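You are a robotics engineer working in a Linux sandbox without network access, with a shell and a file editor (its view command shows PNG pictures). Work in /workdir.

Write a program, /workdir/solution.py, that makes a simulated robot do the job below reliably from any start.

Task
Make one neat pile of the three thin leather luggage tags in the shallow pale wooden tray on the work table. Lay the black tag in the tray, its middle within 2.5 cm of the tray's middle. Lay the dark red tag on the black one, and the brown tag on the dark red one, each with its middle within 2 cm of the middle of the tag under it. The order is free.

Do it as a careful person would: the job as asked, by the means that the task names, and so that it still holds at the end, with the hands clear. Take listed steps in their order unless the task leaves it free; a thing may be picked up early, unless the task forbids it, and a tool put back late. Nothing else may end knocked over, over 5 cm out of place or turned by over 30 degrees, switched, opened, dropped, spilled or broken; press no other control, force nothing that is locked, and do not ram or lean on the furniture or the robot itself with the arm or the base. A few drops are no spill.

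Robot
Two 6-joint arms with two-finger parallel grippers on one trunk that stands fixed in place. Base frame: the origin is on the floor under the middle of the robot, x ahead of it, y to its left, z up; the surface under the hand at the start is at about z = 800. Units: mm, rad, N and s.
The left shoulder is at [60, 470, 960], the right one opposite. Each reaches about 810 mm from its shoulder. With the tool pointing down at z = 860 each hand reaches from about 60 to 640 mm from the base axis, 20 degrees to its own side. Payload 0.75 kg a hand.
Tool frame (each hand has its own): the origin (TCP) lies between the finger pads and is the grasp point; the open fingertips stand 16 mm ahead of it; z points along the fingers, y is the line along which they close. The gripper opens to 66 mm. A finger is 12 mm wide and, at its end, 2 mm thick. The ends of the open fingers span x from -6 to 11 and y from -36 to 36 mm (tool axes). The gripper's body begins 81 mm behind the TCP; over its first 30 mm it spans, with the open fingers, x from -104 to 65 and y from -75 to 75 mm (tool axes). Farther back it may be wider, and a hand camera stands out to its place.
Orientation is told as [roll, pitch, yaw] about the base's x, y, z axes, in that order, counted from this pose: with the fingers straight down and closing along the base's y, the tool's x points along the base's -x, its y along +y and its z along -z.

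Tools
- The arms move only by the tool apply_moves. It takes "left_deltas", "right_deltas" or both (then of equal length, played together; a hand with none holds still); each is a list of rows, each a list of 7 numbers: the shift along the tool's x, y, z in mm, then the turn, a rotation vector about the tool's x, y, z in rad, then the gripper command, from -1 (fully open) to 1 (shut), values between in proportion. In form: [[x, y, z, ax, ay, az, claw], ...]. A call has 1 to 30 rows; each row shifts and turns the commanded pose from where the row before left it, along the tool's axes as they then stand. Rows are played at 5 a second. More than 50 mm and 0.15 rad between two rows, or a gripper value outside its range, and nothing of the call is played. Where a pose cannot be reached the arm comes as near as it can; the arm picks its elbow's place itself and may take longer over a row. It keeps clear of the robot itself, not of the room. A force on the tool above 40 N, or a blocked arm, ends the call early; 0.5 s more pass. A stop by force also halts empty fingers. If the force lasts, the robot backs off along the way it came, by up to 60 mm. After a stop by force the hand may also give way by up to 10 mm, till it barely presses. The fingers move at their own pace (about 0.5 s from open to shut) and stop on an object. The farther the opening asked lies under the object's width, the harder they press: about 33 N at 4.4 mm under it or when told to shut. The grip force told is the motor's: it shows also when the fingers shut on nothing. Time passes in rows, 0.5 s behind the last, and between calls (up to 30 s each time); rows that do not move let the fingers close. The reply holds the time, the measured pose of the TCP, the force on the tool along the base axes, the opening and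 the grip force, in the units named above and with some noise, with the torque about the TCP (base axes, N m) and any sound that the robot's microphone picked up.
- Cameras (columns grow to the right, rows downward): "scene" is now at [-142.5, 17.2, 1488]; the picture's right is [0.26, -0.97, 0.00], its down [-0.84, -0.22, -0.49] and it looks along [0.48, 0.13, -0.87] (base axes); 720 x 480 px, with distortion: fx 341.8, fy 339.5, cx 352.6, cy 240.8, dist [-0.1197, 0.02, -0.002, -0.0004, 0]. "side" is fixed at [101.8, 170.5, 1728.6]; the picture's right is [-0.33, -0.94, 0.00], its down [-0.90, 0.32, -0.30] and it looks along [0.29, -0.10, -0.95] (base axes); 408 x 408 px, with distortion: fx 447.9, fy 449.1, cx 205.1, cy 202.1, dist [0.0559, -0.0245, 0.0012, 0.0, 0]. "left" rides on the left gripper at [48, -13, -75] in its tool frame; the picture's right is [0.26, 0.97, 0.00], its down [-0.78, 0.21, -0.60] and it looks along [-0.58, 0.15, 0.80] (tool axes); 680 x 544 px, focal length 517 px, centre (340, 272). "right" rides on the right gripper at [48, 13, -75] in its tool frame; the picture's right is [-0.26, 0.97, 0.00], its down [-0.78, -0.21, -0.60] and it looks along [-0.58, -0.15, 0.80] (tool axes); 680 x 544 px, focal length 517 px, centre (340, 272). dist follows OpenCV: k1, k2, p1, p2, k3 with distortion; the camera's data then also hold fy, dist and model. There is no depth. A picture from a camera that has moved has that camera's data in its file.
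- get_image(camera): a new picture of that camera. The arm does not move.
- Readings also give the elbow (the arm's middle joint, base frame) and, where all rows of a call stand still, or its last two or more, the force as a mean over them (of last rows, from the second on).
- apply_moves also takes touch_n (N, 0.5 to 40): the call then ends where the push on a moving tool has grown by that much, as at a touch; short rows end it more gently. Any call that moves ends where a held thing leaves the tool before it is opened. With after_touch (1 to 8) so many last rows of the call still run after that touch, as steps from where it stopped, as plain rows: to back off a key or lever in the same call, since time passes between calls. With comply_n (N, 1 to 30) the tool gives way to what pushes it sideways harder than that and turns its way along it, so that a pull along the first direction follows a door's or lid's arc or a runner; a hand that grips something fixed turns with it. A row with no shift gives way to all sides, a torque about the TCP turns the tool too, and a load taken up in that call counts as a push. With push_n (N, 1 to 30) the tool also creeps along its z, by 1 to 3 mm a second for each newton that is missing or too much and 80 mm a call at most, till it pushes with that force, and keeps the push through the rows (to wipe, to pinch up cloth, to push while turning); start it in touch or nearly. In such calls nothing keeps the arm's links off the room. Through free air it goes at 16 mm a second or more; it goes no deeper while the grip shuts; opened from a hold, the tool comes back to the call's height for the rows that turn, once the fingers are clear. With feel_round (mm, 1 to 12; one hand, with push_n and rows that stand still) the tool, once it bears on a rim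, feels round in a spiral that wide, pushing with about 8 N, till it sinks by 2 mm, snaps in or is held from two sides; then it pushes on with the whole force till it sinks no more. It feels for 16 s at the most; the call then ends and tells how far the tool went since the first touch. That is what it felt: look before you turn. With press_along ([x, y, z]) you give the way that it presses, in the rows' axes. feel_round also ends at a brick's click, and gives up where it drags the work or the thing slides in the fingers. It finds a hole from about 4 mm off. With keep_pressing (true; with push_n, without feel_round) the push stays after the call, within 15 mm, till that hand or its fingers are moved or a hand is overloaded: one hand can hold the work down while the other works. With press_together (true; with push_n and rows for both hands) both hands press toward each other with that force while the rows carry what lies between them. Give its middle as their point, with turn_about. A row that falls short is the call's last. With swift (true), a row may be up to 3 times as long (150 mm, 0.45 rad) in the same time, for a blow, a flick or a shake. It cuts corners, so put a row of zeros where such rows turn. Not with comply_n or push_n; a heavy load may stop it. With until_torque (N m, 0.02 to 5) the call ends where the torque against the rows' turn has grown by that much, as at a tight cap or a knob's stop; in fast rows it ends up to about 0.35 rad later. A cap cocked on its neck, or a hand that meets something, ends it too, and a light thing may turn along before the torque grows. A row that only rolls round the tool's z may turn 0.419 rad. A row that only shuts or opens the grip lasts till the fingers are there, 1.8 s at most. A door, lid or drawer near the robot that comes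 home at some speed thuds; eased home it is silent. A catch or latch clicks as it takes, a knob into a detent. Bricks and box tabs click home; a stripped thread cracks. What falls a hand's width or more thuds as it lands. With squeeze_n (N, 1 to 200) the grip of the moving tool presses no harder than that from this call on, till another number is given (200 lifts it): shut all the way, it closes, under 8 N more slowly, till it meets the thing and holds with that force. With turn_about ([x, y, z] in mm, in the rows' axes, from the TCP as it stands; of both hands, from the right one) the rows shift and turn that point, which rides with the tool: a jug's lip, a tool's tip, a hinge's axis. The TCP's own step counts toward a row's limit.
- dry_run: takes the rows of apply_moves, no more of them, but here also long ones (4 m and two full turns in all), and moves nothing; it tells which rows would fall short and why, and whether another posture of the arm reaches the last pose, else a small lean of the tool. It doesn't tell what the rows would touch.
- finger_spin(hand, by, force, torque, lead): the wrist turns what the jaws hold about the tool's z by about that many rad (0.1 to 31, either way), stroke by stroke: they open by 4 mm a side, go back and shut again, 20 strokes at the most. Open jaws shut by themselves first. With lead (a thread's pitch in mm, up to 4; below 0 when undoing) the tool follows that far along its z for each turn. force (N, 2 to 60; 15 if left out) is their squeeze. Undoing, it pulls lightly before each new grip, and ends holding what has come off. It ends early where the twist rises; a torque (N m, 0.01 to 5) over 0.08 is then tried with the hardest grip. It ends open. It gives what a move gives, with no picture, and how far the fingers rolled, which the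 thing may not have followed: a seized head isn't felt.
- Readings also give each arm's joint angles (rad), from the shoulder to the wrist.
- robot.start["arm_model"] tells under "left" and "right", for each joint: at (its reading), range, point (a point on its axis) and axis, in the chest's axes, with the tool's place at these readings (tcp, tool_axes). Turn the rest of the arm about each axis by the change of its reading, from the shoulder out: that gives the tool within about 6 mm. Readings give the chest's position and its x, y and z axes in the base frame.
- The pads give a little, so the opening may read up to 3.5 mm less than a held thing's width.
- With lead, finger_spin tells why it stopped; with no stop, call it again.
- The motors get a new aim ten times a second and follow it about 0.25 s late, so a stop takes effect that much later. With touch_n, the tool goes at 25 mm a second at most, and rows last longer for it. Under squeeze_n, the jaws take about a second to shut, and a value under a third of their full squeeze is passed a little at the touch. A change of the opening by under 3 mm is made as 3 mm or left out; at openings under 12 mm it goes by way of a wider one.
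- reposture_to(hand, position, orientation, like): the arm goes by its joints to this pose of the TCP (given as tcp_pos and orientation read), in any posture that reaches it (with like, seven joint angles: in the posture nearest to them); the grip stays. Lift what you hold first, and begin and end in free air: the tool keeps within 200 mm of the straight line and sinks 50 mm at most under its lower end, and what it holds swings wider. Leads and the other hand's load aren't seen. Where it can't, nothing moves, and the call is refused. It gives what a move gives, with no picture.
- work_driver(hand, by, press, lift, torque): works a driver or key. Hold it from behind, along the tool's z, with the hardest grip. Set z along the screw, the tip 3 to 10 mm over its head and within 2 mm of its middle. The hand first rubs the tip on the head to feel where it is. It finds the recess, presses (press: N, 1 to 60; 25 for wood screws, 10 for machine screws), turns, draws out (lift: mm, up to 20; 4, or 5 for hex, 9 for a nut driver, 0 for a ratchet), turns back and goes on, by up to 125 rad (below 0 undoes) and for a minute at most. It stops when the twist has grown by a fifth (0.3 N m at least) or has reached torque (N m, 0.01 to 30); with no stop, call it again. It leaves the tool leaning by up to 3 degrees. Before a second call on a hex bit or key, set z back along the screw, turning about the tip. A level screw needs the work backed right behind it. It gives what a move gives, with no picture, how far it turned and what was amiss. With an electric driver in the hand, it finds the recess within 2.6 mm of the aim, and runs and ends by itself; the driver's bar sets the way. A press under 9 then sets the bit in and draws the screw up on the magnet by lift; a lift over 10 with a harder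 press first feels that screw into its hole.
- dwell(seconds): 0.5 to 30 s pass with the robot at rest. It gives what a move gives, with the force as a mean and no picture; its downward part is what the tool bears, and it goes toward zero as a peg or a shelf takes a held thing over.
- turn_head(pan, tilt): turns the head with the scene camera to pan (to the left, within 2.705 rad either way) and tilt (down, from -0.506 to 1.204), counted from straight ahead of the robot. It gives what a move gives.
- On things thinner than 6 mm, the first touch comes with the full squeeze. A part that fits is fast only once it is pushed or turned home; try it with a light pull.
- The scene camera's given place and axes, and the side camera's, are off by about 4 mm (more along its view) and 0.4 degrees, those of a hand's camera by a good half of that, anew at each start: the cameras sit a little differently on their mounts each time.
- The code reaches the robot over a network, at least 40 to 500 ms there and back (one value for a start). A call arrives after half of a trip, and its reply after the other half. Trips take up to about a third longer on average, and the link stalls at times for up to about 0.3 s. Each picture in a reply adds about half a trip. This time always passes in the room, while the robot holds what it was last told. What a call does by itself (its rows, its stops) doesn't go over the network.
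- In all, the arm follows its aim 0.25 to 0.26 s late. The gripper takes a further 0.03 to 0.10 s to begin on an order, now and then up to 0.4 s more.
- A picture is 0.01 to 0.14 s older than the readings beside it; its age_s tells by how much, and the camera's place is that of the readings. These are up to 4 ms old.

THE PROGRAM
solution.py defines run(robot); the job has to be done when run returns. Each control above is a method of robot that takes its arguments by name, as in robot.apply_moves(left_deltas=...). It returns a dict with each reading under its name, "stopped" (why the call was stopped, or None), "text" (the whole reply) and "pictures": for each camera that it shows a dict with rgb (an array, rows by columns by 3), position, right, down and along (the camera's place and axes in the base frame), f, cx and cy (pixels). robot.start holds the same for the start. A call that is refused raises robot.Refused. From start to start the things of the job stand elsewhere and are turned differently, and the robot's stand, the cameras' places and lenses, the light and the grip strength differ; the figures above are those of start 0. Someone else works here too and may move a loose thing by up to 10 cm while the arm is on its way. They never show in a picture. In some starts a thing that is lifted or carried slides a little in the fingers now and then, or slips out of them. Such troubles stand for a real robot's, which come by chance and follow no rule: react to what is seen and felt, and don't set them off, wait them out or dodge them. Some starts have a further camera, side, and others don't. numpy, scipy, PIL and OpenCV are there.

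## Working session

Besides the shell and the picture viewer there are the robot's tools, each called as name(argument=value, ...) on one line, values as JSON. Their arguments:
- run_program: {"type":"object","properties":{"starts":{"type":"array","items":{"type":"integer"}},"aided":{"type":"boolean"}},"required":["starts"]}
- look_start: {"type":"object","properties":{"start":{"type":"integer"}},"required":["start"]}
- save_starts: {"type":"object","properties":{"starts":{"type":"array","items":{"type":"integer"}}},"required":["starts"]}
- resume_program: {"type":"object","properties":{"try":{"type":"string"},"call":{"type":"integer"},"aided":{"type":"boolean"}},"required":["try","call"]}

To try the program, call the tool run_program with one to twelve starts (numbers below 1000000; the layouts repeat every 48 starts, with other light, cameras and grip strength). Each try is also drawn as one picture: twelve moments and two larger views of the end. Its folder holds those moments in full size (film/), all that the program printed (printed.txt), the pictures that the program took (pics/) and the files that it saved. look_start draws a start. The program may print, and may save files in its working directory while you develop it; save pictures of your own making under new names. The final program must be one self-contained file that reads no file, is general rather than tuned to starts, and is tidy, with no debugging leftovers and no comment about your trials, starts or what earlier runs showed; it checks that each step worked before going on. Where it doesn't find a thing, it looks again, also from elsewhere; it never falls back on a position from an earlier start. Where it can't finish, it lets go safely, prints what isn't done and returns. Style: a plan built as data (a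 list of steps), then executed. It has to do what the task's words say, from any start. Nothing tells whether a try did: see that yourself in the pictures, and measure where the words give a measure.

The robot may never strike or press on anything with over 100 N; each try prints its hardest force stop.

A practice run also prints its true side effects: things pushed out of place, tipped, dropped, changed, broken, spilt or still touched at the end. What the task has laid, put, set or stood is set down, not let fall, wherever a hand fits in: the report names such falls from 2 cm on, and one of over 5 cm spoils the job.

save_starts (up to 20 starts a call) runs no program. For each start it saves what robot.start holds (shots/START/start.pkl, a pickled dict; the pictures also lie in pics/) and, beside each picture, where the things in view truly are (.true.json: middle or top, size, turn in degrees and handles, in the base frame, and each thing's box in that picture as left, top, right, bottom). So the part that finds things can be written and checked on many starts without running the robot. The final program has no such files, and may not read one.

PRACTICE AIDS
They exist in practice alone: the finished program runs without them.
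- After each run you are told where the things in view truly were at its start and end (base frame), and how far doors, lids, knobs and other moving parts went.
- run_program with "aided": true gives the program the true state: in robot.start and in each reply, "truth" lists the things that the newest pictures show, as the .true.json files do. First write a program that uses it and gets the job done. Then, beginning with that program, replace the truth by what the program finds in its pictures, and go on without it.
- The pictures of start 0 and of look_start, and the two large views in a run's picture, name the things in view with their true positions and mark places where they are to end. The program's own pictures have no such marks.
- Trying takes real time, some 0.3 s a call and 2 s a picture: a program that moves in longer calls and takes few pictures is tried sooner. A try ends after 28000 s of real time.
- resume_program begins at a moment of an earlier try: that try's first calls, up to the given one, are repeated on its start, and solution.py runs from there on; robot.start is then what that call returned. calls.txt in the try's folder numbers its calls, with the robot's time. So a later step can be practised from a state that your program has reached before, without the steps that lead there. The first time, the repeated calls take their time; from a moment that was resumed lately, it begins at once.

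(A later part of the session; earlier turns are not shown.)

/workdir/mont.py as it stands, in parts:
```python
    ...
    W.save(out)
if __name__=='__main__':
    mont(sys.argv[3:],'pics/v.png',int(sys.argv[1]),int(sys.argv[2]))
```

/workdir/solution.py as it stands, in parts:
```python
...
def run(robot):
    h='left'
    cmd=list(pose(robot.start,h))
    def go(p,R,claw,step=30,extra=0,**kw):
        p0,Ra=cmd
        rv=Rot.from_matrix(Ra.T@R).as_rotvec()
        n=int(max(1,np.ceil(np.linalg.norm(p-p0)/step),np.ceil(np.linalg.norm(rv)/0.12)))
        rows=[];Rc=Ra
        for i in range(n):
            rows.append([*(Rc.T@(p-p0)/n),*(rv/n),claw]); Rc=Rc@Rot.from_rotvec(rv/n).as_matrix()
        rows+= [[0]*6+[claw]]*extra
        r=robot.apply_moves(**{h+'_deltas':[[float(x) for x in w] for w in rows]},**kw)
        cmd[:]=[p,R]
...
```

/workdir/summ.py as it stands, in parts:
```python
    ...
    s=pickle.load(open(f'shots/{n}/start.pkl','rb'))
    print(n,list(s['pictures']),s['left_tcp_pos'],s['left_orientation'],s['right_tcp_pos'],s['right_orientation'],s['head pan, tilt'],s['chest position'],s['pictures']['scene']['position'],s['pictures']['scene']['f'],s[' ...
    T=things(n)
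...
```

View /workdir/pics/v.png

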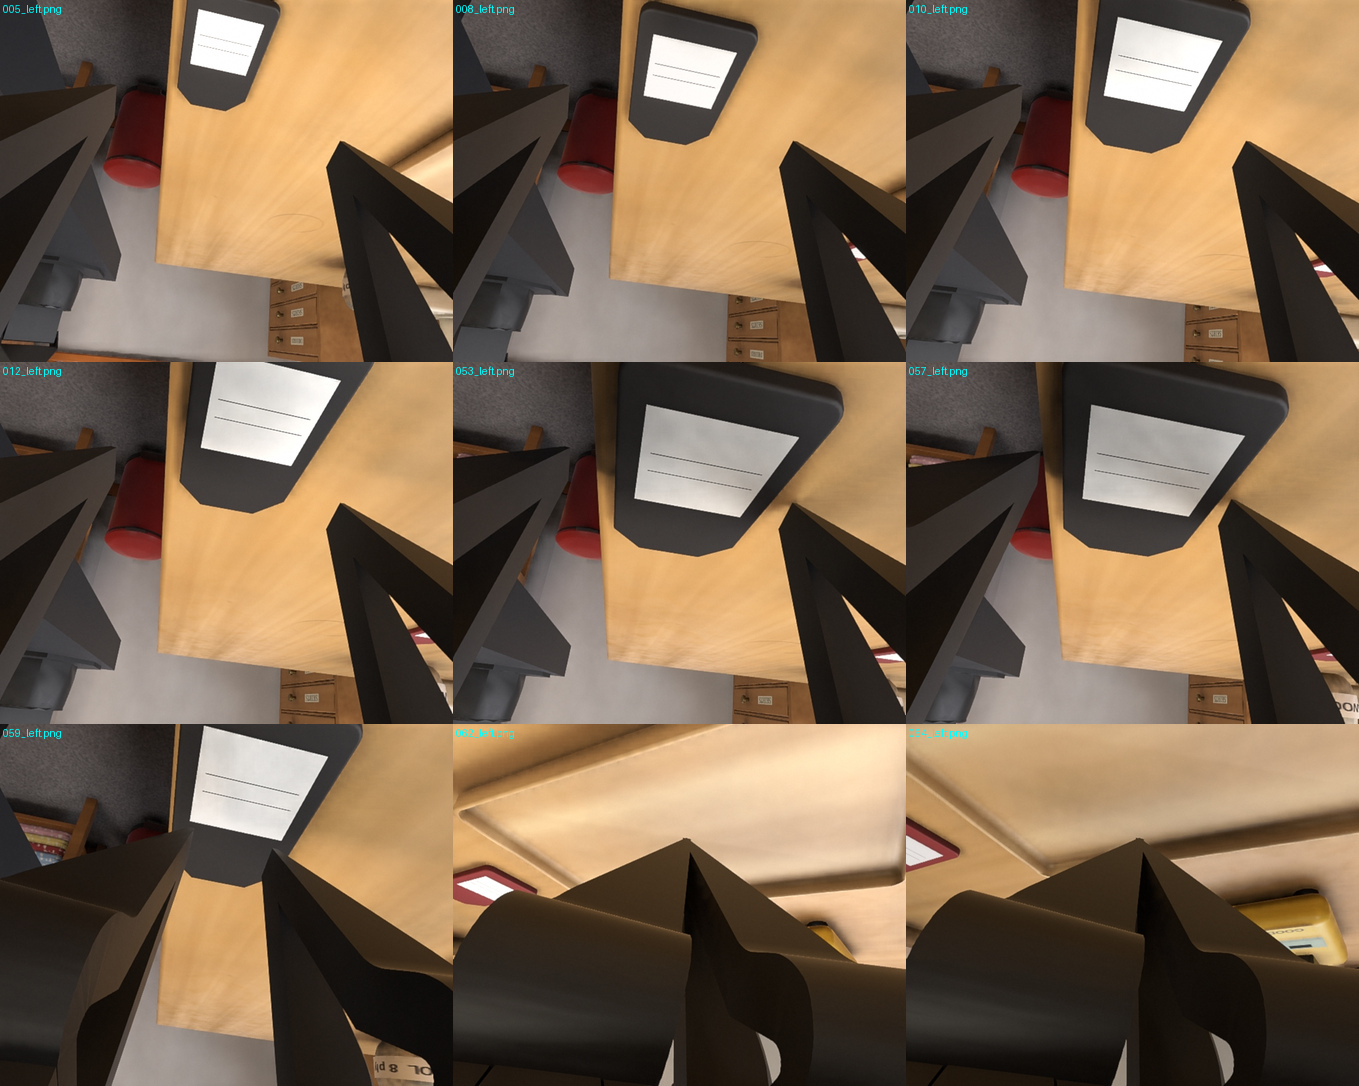

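```bash
cd /workdir; P=runs/002_start0/pics; python3 -c "
from PIL import Image
a=Image.open('$P/053_left.png').crop((130,0,630,330)).resize((1250,825),Image.LANCZOS)
b=Image.open('shots/6/pics/000_left.png').crop((345,30,545,170)).resize((600,420),Image.LANCZOS)
c=Image.open('shots/10/pics/000_left.png').crop((150,100,520,350)).resize((622,420),Image.LANCZOS)
W=Image.new('RGB',(1250,1245));W.paste(a,(0,0));W.paste(b,(0,825));W.paste(c,(610,825));W.save('pics/v.png')"
```

```text
(no output)
```

View /workdir/pics/v.png

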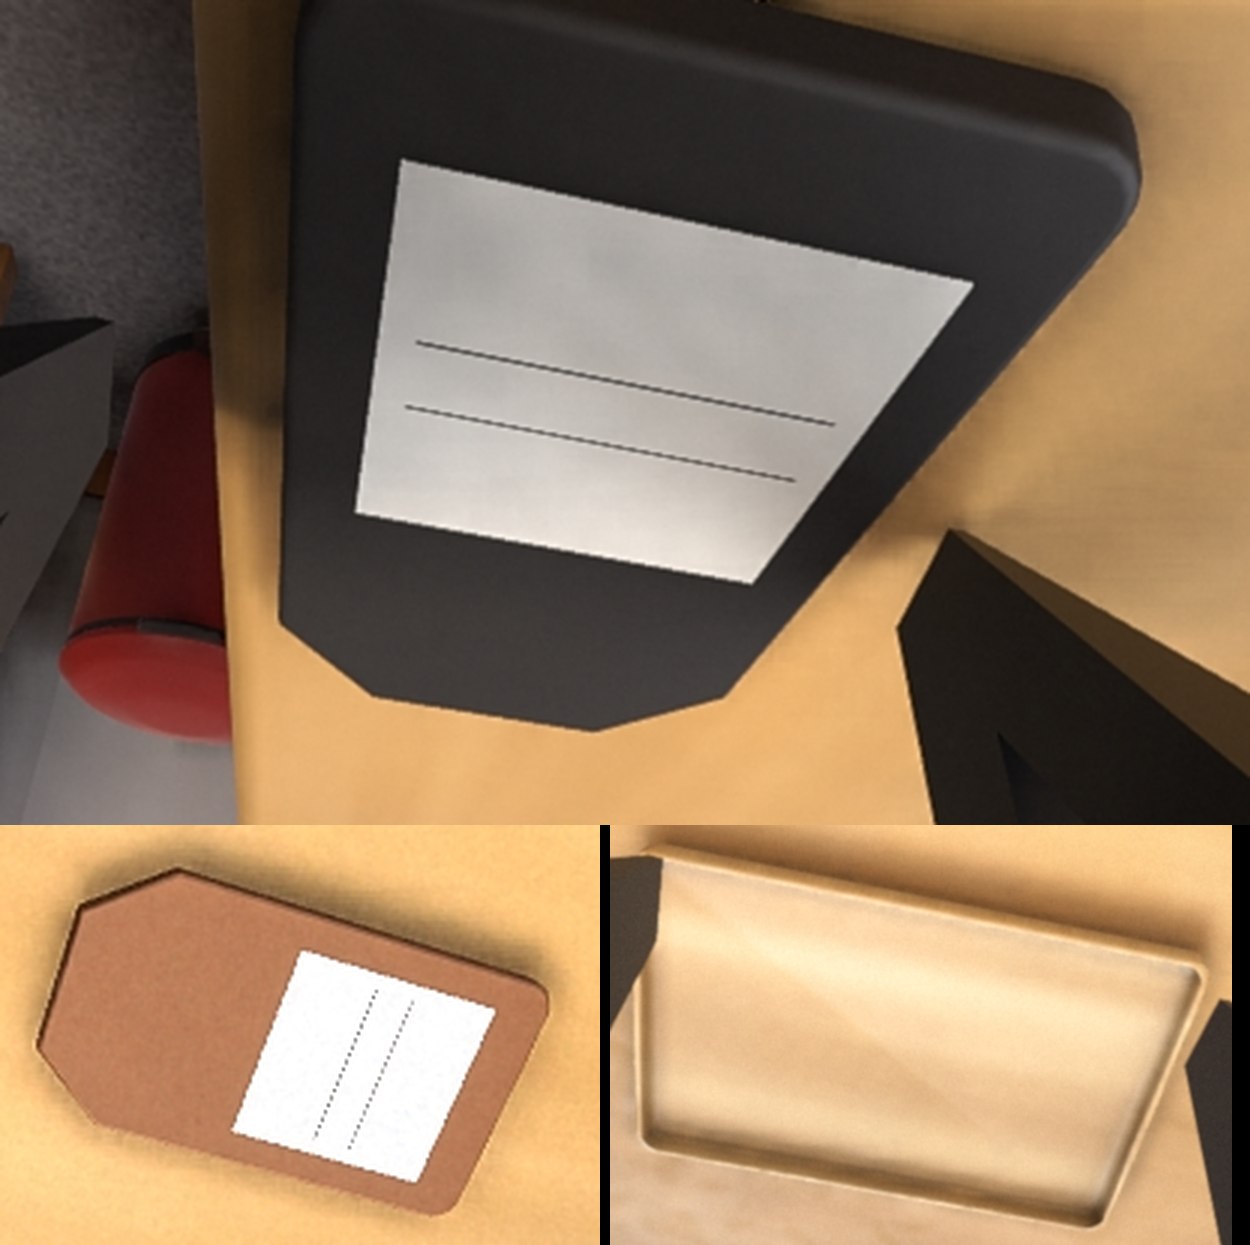

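```bash
cd /workdir; cat > dev.py <<'E'
import json,numpy as np,cv2
from PIL import Image
from scipy.spatial.transform import Rotation as Rot
from scipy.ndimage import map_coordinates
np.set_printoptions(suppress=True,precision=2,linewidth=200)
def load(path):
    path=path.replace('.png','')
    d=json.load(open(path+'.json'))
    d={k:(np.array(v,float) if isinstance(v,list) else v) for k,v in d.items()}
    d['rgb']=np.array(Image.open(path+'.png').convert('RGB'))
    return d
E
cat > t1.py <<'E'
from dev import *
from scipy.optimize import least_squares
def quads(pic):
    g=cv2.GaussianBlur(pic['rgb'].min(2),(0,0),1)
    out=[]
    for th in range(60,250,15):
        cs,_=cv2.findContours((g>th).astype(np.uint8),cv2.RETR_LIST,cv2.CHAIN_APPROX_NONE)
        for c in cs:
            a=cv2.contourArea(c,True)
            if a>-900: continue
            q=cv2.approxPolyDP(c,0.03*cv2.arcLength(c,True),True)[:,0].astype(np.float32)
            if len(q)!=4 or abs(cv2.contourArea(q)/-a-1)>0.06: continue
            if q.min()<2 or q[:,0].max()>677 or q[:,1].max()>541: continue
            m=q.mean(0).astype(int); col=pic['rgb'][m[1]-5:m[1]+5,m[0]-5:m[0]+5].reshape(-1,3).mean(0)
            if col.min()/col.max()<0.75: continue
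            if any(np.linalg.norm(q.mean(0)-o.mean(0))<10 for o in out): continue
            out.append(q)
    return out
def edge(g,a,b,w=4):
    n=max(8,int(np.linalg.norm(b-a)));t=np.linspace(.12,.88,n)[:,None]
    p=a+(b-a)*t; d=(b-a)/np.linalg.norm(b-a); nr=np.array([-d[1],d[0]])
    s=np.arange(-w,w+.01,.5)
    P=p[:,None]+s[None,:,None]*nr
    v=map_coordinates(g,[P[...,1],P[...,0]],order=1)
    dv=np.diff(v,axis=1); dv*=np.sign(dv.sum()); dv=np.maximum(dv-0.3*dv.max(1,keepdims=True),0)
    o=(dv*(s[1:]-.25)).sum(1)/(dv.sum(1)+1e-9)
    q=p+o[:,None]*nr
    vx,vy,x,y=cv2.fitLine(q.astype(np.float32),cv2.DIST_HUBER,0.5,.01,.01).ravel()
    return np.cross([x,y,1],[x+vx*100,y+vy*100,1])
def refine(g,q):
    q=q.astype(float)
    for _ in range(2):
        L=[edge(g,q[i],q[(i+1)%4]) for i in range(4)]
        q=np.array([np.cross(L[i-1],L[i]) for i in range(4)]);q=q[:,:2]/q[:,2:]
    return q
def proj(pic,P):
    return P[:,:2]/P[:,2:]*pic['f']+[pic['cx']-.5,pic['cy']-.5]
def camR(pic): return np.array([pic['right'],pic['down'],pic['along']]).T
def ground(pic,q,z):
    r=np.c_[(q-[pic['cx']-.5,pic['cy']-.5])/pic['f'],np.ones(len(q))]@camR(pic).T
    return pic['position']+r*((z-pic['position'][2])/r[:,2:])
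def fit(pic,q,hx,hy):
    G=ground(pic,q,805);c=G.mean(0)
    M=np.sign(G-c)*[hx,hy,0]
    def res(x):
        W=Rot.from_rotvec(x[3:]).apply(M)+x[:3]
        return (proj(pic,(W-pic['position'])@camR(pic))-q).ravel()
    return least_squares(res,[*c,0,0,0],x_scale=[1,1,1,.02,.02,.02])
if __name__=='__main__':
    import glob
    D=[]
    for f in sorted(glob.glob('runs/002_start0/pics/*left.png'))+sorted(glob.glob('shots/*/pics/000_[lr]*.png')):
        pic=load(f)
        for q in quads(pic):
            q=refine(pic['rgb'].mean(2),q)
            G=ground(pic,q,805); s=np.linalg.norm(G-np.roll(G,1,0),axis=1)
            if s.min()>20 and s.max()<50: D.append((f,pic,q))
    for asp in (.94,.96,.98,1,1.02,1.04,1.06):
        print(asp,np.array([np.sqrt(2*fit(p,q,16,16*asp).cost/2) for f,p,q in D])[:12])
    ims=[]
    for f,p,q in D:
        r=fit(p,q,16,16)
        print(f,r.x[:3],np.degrees(r.x[3:]),round(np.sqrt(r.cost),2))
        X,Y=np.meshgrid(np.arange(-30,30,.1),np.arange(-65,35,.1))
        W=Rot.from_rotvec(r.x[3:]).apply(np.c_[X.ravel(),Y.ravel(),0*X.ravel()])+r.x[:3]
        u=proj(p,(W-p['position'])@camR(p)).astype(np.float32).reshape(*X.shape,2)
        im=cv2.remap(p['rgb'],u,None,cv2.INTER_LINEAR)
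        im[::50,::3]=(0,255,0);im[::3,::50]=(0,255,0)
        ims.append(im)
    Image.fromarray(np.hstack([ims[2],ims[0]])).save('pics/v.png')
E
python3 t1.py
```

```text
0.94 [0.9  1.58 2.23 3.36 5.25 5.35 5.42 5.43 5.51 4.56 5.27 0.9 ]
0.96 [0.81 1.37 1.96 2.95 4.62 4.71 4.78 4.78 4.86 3.99 5.32 0.81]
0.98 [0.72 1.18 1.7  2.55 4.   4.08 4.14 4.15 4.23 3.45 5.36 0.72]
1 [0.63 0.99 1.44 2.17 3.4  3.47 3.53 3.53 3.61 2.92 5.4  0.63]
1.02 [0.54 0.81 1.19 1.79 2.81 2.87 2.92 2.92 3.   2.4  5.44 0.54]
1.04 [0.45 0.64 0.95 1.43 2.24 2.29 2.32 2.33 2.41 1.91 5.48 0.45]
1.06 [0.35 0.47 0.71 1.07 1.69 1.71 1.74 1.74 1.82 1.42 5.53 0.35]
runs/002_start0/pics/000_left.png [439.41 327.86 840.36] [ 1.4  15.45  1.06] 0.63
runs/002_start0/pics/005_left.png [291.66 142.5  815.28] [-9.64  1.81  0.93] 0.99
runs/002_start0/pics/008_left.png [293.05 144.84 813.66] [-7.92  1.8   1.05] 1.44
runs/002_start0/pics/010_left.png [292.88 145.63 812.78] [-7.74  2.27  0.79] 2.17
runs/002_start0/pics/043_left.png [293.05 146.93 812.13] [-6.64  2.13  0.93] 3.4
runs/002_start0/pics/048_left.png [293.45 146.85 811.87] [-6.05  1.94  0.99] 3.47
runs/002_start0/pics/052_left.png [293.58 146.88 811.93] [-5.74  1.85  1.03] 3.53
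runs/002_start0/pics/053_left.png [293.57 146.86 811.85] [-5.75  1.84  1.04] 3.53
runs/002_start0/pics/057_left.png [293.7  146.91 811.86] [-5.75  1.65  1.18] 3.61
runs/002_start0/pics/059_left.png [287.69 146.27 812.36] [-7.84  2.21  0.94] 2.92
runs/002_start0/pics/062_left.png [547.43 -96.41 793.77] [-10.44   2.89  -1.44] 5.4
shots/0/pics/000_left.png [439.41 327.86 840.36] [ 1.4  15.45  1.06] 0.63
shots/0/pics/000_right.png [502.   -52.49 845.69] [ 1.67  3.56 -1.79] 0.44
shots/1/pics/000_left.png [387.86 227.23 843.18] [ 1.18 14.85 -0.88] 0.56
shots/1/pics/000_right.png [443.27 -83.12 830.58] [-0.85  8.78  0.62] 0.4
shots/10/pics/000_right.png [ 441.18 -248.79  836.88] [ 1.24 11.47  1.82] 0.57
shots/11/pics/000_left.png [483.96 233.05 844.01] [2.98 9.93 1.86] 0.46
shots/11/pics/000_right.png [383.7  -65.89 844.48] [ 5.99 11.7  -0.46] 0.55
shots/12/pics/000_left.png [335.95 329.11 835.71] [ 7.35 15.3   0.5 ] 0.56
shots/12/pics/000_right.png [446.23 -76.91 824.24] [-1.37 11.22  1.33] 0.43
shots/13/pics/000_left.png [412.67 103.49 830.92] [-3.05 15.84  1.22] 1.1
shots/13/pics/000_left.png [536.34 192.38 821.  ] [0.09 8.5  3.6 ] 0.41
shots/13/pics/000_right.png [ 443.4  -129.97  843.93] [0.72 8.33 2.14] 0.3
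shots/14/pics/000_right.png [ 375.12 -250.14  867.71] [ 3.73 15.86  1.88] 4.77
shots/14/pics/000_right.png [373.17 -24.14 822.69] [5.8  7.23 1.84] 0.36
shots/15/pics/000_left.png [467.62 200.5  838.04] [ 4.77 10.07 -1.9 ] 0.34
shots/16/pics/000_left.png [399.55 200.98 820.39] [4.12 8.18 2.9 ] 0.32
shots/17/pics/000_right.png [ 429.27 -220.85  837.21] [-1.48 11.27 -4.78] 0.62
shots/18/pics/000_left.png [399.11  -0.14 830.  ] [ 1.66 10.75 -1.4 ] 0.77
shots/19/pics/000_right.png [ 380.5  -232.55  835.05] [-4.22 15.13  0.41] 0.82
shots/2/pics/000_left.png [481.48 212.37 841.03] [-0.92  9.06 -0.15] 0.43
shots/2/pics/000_right.png [533.85  23.31 767.24] [ 21.87 -21.    11.14] 5.38
shots/4/pics/000_right.png [ 496.29 -103.95  830.34] [ 0.71  9.77 -2.01] 0.13
shots/5/pics/000_right.png [ 338.01 -194.85  829.85] [-6.45 14.85 -3.02] 0.77
shots/6/pics/000_left.png [364.53 148.92 826.83] [8.69 9.28 1.82] 0.87
shots/6/pics/000_right.png [ 353.92 -199.72  845.64] [-4.36 14.   -0.94] 0.57
shots/6/pics/000_right.png [360.11 -89.2  833.73] [ 3.26 11.45  2.65] 0.66
shots/8/pics/000_right.png [373.51 -79.23 839.74] [-0.01 13.69 -1.36] 0.86
shots/9/pics/000_right.png [389.14 -32.7  830.21] [ 1.9  12.45 -2.06] 0.84
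```

View /workdir/pics/v.png

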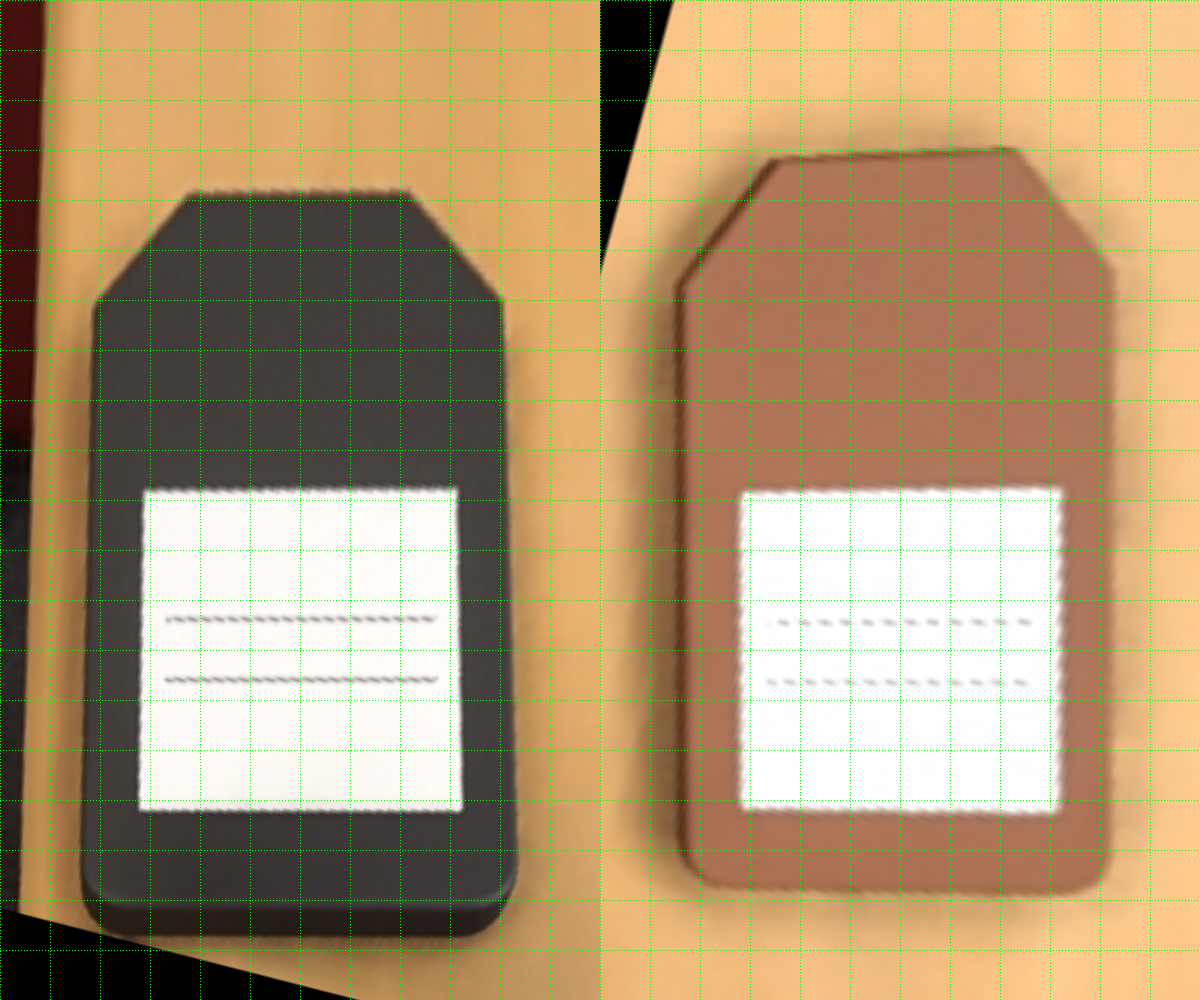

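```bash
cd /workdir; sed -i 's/for asp in (.94.*/for asp in (1.10,38\/34,1.125,1.13,1.14,1.15):/; s/r=fit(p,q,16,16)/r=fit(p,q,16.9,19)/' t1.py; python3 t1.py | cut -c1-140
```

```text
1.1 [0.14 0.15 0.26 0.38 0.61 0.6  0.61 0.61 0.69 0.49 5.61 0.14]
1.1176470588235294 [0.04 0.05 0.09 0.09 0.14 0.12 0.12 0.13 0.21 0.1  5.64 0.04]
1.125 [0.01 0.07 0.08 0.05 0.05 0.08 0.08 0.08 0.04 0.07 5.66 0.01]
1.13 [0.04 0.1  0.11 0.12 0.18 0.21 0.22 0.21 0.14 0.18 5.67 0.04]
1.14 [0.1  0.18 0.21 0.28 0.43 0.47 0.49 0.48 0.41 0.4  5.69 0.1 ]
1.15 [0.17 0.25 0.31 0.44 0.68 0.74 0.75 0.75 0.68 0.61 5.71 0.17]
runs/002_start0/pics/000_left.png [451.98 332.91 791.3 ] [-2.37  1.22 -0.17] 0.01
runs/002_start0/pics/005_left.png [292.54 133.8  806.86] [-1.98  0.99  1.63] 0.07
runs/002_start0/pics/008_left.png [294.13 137.2  807.31] [-1.68  0.92  1.95] 0.08
runs/002_start0/pics/010_left.png [294.11 138.97 806.98] [-1.54  0.94  2.02] 0.04
runs/002_start0/pics/043_left.png [294.17 141.22 807.63] [-1.35  0.88  2.14] 0.03
runs/002_start0/pics/048_left.png [294.56 141.18 807.89] [-1.35  0.87  2.17] 0.06
runs/002_start0/pics/052_left.png [294.69 141.24 808.19] [-1.33  0.87  2.19] 0.06
runs/002_start0/pics/053_left.png [294.68 141.22 808.12] [-1.34  0.86  2.2 ] 0.06
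runs/002_start0/pics/057_left.png [294.69 141.32 808.2 ] [-1.33  0.8   2.2 ] 0.05
runs/002_start0/pics/059_left.png [288.64 140.38 807.05] [-1.47  0.95  2.  ] 0.06
runs/002_start0/pics/062_left.png [ 561.62 -123.06  783.22] [-7.59  1.49  1.51] 5.66
shots/0/pics/000_left.png [451.98 332.91 791.3 ] [-2.37  1.22 -0.17] 0.01
shots/0/pics/000_right.png [539.52 -50.82 801.9 ] [ 1.11 -4.17 -2.24] 0.1
shots/1/pics/000_left.png [404.71 227.23 789.97] [ 1.7   1.55 -0.8 ] 0.02
shots/1/pics/000_right.png [467.89 -89.7  787.  ] [ 1.77 -0.34  2.12] 0.04
shots/10/pics/000_right.png [ 461.92 -244.88  792.3 ] [0.14 0.95 1.1 ] 0.05
shots/11/pics/000_left.png [508.61 237.65 796.48] [ 2.54 -0.34  1.28] 0.02
shots/11/pics/000_right.png [401.71 -54.86 797.14] [ 1.36  0.4  -2.74] 0.07
shots/12/pics/000_left.png [344.96 340.56 786.85] [-1.3   0.57 -2.04] 0.02
shots/12/pics/000_right.png [468.87 -88.14 785.94] [2.12 4.34 3.56] 0.03
shots/13/pics/000_left.png [423.52 100.91 793.58] [-1.57  2.95  1.97] 0.01
shots/13/pics/000_left.png [568.26 205.38 783.58] [-1.71  2.87  1.79] 0.09
shots/13/pics/000_right.png [ 475.58 -126.73  791.75] [ 0.44 -0.86  1.8 ] 0.07
shots/14/pics/000_right.png [ 394.06 -260.65  822.25] [8.03 8.78 3.87] 4.49
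shots/14/pics/000_right.png [387.73  -5.37 781.85] [-2.13 -0.38 -1.34] 0.04
shots/15/pics/000_left.png [500.58 213.21 787.53] [ 2.2   2.62 -3.82] 0.09
shots/16/pics/000_left.png [411.89 217.01 787.75] [-2.68  1.31 -0.12] 0.13
shots/17/pics/000_right.png [ 447.29 -228.54  795.22] [ 1.    0.62 -3.32] 0.08
shots/18/pics/000_left.png [415.57   3.43 793.19] [-0.61 -0.13 -2.49] 0.03
shots/19/pics/000_right.png [ 391.87 -238.6   791.19] [-0.28  0.78  1.95] 0.03
shots/2/pics/000_left.png [511.9  215.6  792.49] [-2.15  0.48 -0.86] 0.09
shots/2/pics/000_right.png [566.9   33.92 727.52] [ 32.28 -29.36  14.1 ] 5.21
shots/4/pics/000_right.png [ 534.29 -106.85  783.33] [ 0.94  3.32 -1.75] 0.15
shots/5/pics/000_right.png [ 347.1  -205.74  789.39] [ 0.28  2.11 -0.54] 0.04
shots/6/pics/000_left.png [373.25 160.32 794.01] [-0.76 -2.24 -1.37] 0.07
shots/6/pics/000_right.png [ 370.45 -206.69  792.83] [-2.06  0.25  0.34] 0.06
shots/6/pics/000_right.png [375.3  -77.83 786.45] [-2.82 -0.09  0.24] 0.12
shots/8/pics/000_right.png [387.65 -79.55 793.93] [-0.54 -0.79 -1.44] 0.12
shots/9/pics/000_right.png [404.66 -29.78 793.06] [-0.21  1.6  -3.04] 0.02
```

View /workdir/pics/v.png

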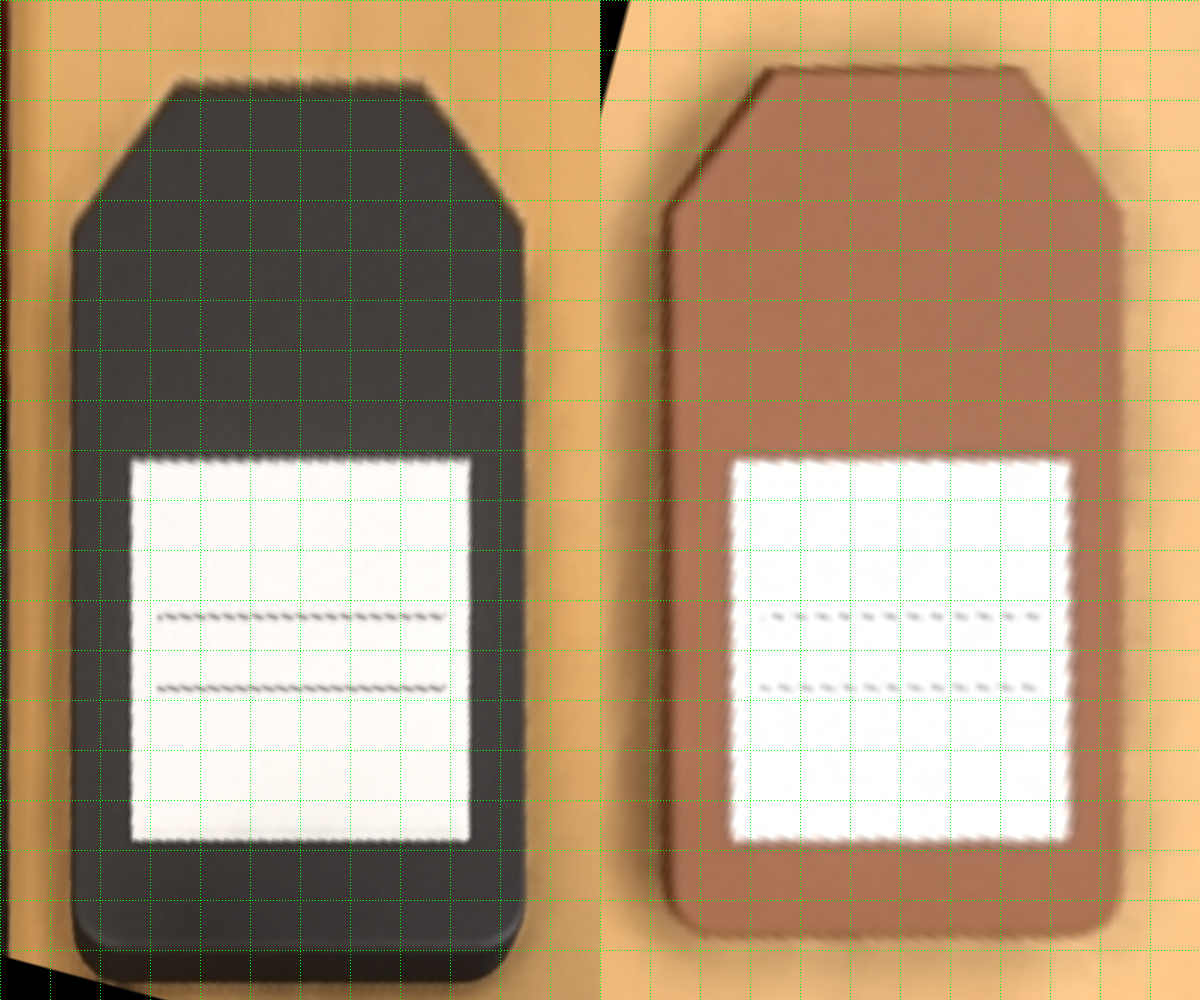

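```bash
cd /workdir; cat > kin.py <<'E'
import numpy as np
from scipy.spatial.transform import Rotation as Rot
R0=np.diag([-1.,1,-1])
def rot(ax,a): return Rot.from_euler(ax,a).as_matrix()
C=rot('y',-np.pi/2)@R0
L1,L2,L3,BEND=np.hypot(300,60),300.,199.7,np.arctan2(60,300)
def S(h): return np.array([60,470 if h=='left' else -470,960.])
def fk(h,q):
    F=rot('ZY',[q[0],q[1]+q[2]-np.pi/2])
    R=F@rot('XYX',q[3:])@C
    return S(h)+L1*rot('ZY',[q[0],q[1]+BEND])[:,2]+L2*F[:,0]+L3*R[:,2],R
def ik(h,p,R):
    w=p-L3*R[:,2]-S(h); d=np.linalg.norm(w)
    if d>L1+L2: return None
    a=np.arccos(w[2]/d)
    up=a-np.arccos((L1**2+d*d-L2**2)/(2*L1*d)); fo=a+np.arccos((L2**2+d*d-L1**2)/(2*L2*d))
    az=np.arctan2(w[1],w[0])
    F=rot('ZY',[az,fo-np.pi/2])
    return np.r_[az,up-BEND,fo-up+BEND,Rot.from_matrix(F.T@R@C.T).as_euler('XYX')]
def pose(r,h):
    return np.array(r[h+'_tcp_pos'],float), Rot.from_euler('xyz',r[h+'_orientation']).as_matrix()@R0
def tool(head,lean):
    return rot('ZY',[head,-lean])@R0
def qread(r,h):
    s=-1 if h=='left' else 1
    return np.delete(r[h+'_joint angles'],2)*[s,1,1,s,1,s]
E
cat kin.py > solution.py; cat >> solution.py <<'E'
import pickle
np.set_printoptions(suppress=True,precision=1,linewidth=200)
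def run(robot):
  log=[]
  for h,s in (('left',1),('right',-1)):
    cmd=list(pose(robot.start,h))
    def go(p,R,claw=-1,step=30,extra=0,**kw):
        p0,Ra=cmd
        rv=Rot.from_matrix(Ra.T@R).as_rotvec()
        n=int(max(1,np.ceil(np.linalg.norm(p-p0)/step),np.ceil(np.linalg.norm(rv)/0.12)))
        rows=[];Rc=Ra
        for i in range(n):
            rows.append([*(Rc.T@(p-p0)/n),*(rv/n),claw]); Rc=Rc@Rot.from_rotvec(rv/n).as_matrix()
        rows+= [[0]*6+[claw]]*extra
        r=robot.apply_moves(**{h+'_deltas':[[float(x) for x in w] for w in rows]},**kw)
        cmd[:]=[p,R]
        pm,Rm=pose(r,h)
        log.append((h,p,R,{k:v for k,v in r.items() if k!='pictures'}))
        print(h[0],'err',pm-p,'lag',1000*(ik(h,p,R)-ik(h,pm,Rm)),'ikerr',abs(1000*(qread(r,h)-ik(h,pm,Rm))).max().round(1),'F',r[h+'_wrist_force'],r['stopped'])
        return r
    for tip,head in (([350,200*s,900],-90*s),([580,30*s,900],-40*s)):
        R=tool(np.radians(head),np.radians(30))
        go(np.array(tip,float),R)
        q=ik(h,*cmd)
        for sg in (1,-1):
            go(*fk(h,q+sg*np.array([.04,-.04,.04,.06,.06,.06])))
            go(*cmd,extra=3)
            go(*fk(h,q+sg*np.array([.045,-.045,.045,.065,.065,.065])))
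        go(*fk(h,q))
        print()
    go(np.array([300,430*s,1000.]),R0)
  pickle.dump(log,open('log.pkl','wb'))
E
python3 - <<'E'
s=open('/workdir/solution.py').read()
s=s.replace("  log=[]\n","  log=[]\n  robot.apply_moves(right_deltas=[[0,-30,0,0,0,0,-1]]*8)\n").replace("    cmd=list(pose(robot.start,h))\n","    cmd=list(pose(robot.start,h))\n    if h=='right': cmd[0]=cmd[0]-240*cmd[1][:,1]\n")
open('/workdir/solution.py','w').write(s)
E
python3 - <<'E'
from PIL import Image
W=Image.new('RGB',(1280,960))
for i,(h,bs) in enumerate((('left',[(110,95),(460,185)]),('right',[(140,185),(485,95)]))):
  for j,(x,y) in enumerate(bs):
    for k,n in enumerate((0,5)):
      W.paste(Image.open(f'/workdir/shots/{n}/pics/000_{h}.png').crop((x,y,x+80,y+120)).resize((320,480),Image.BICUBIC),((i*2+j)*320,k*480))
W.save('/workdir/pics/v.png')
E
```

```text
(no output)
```

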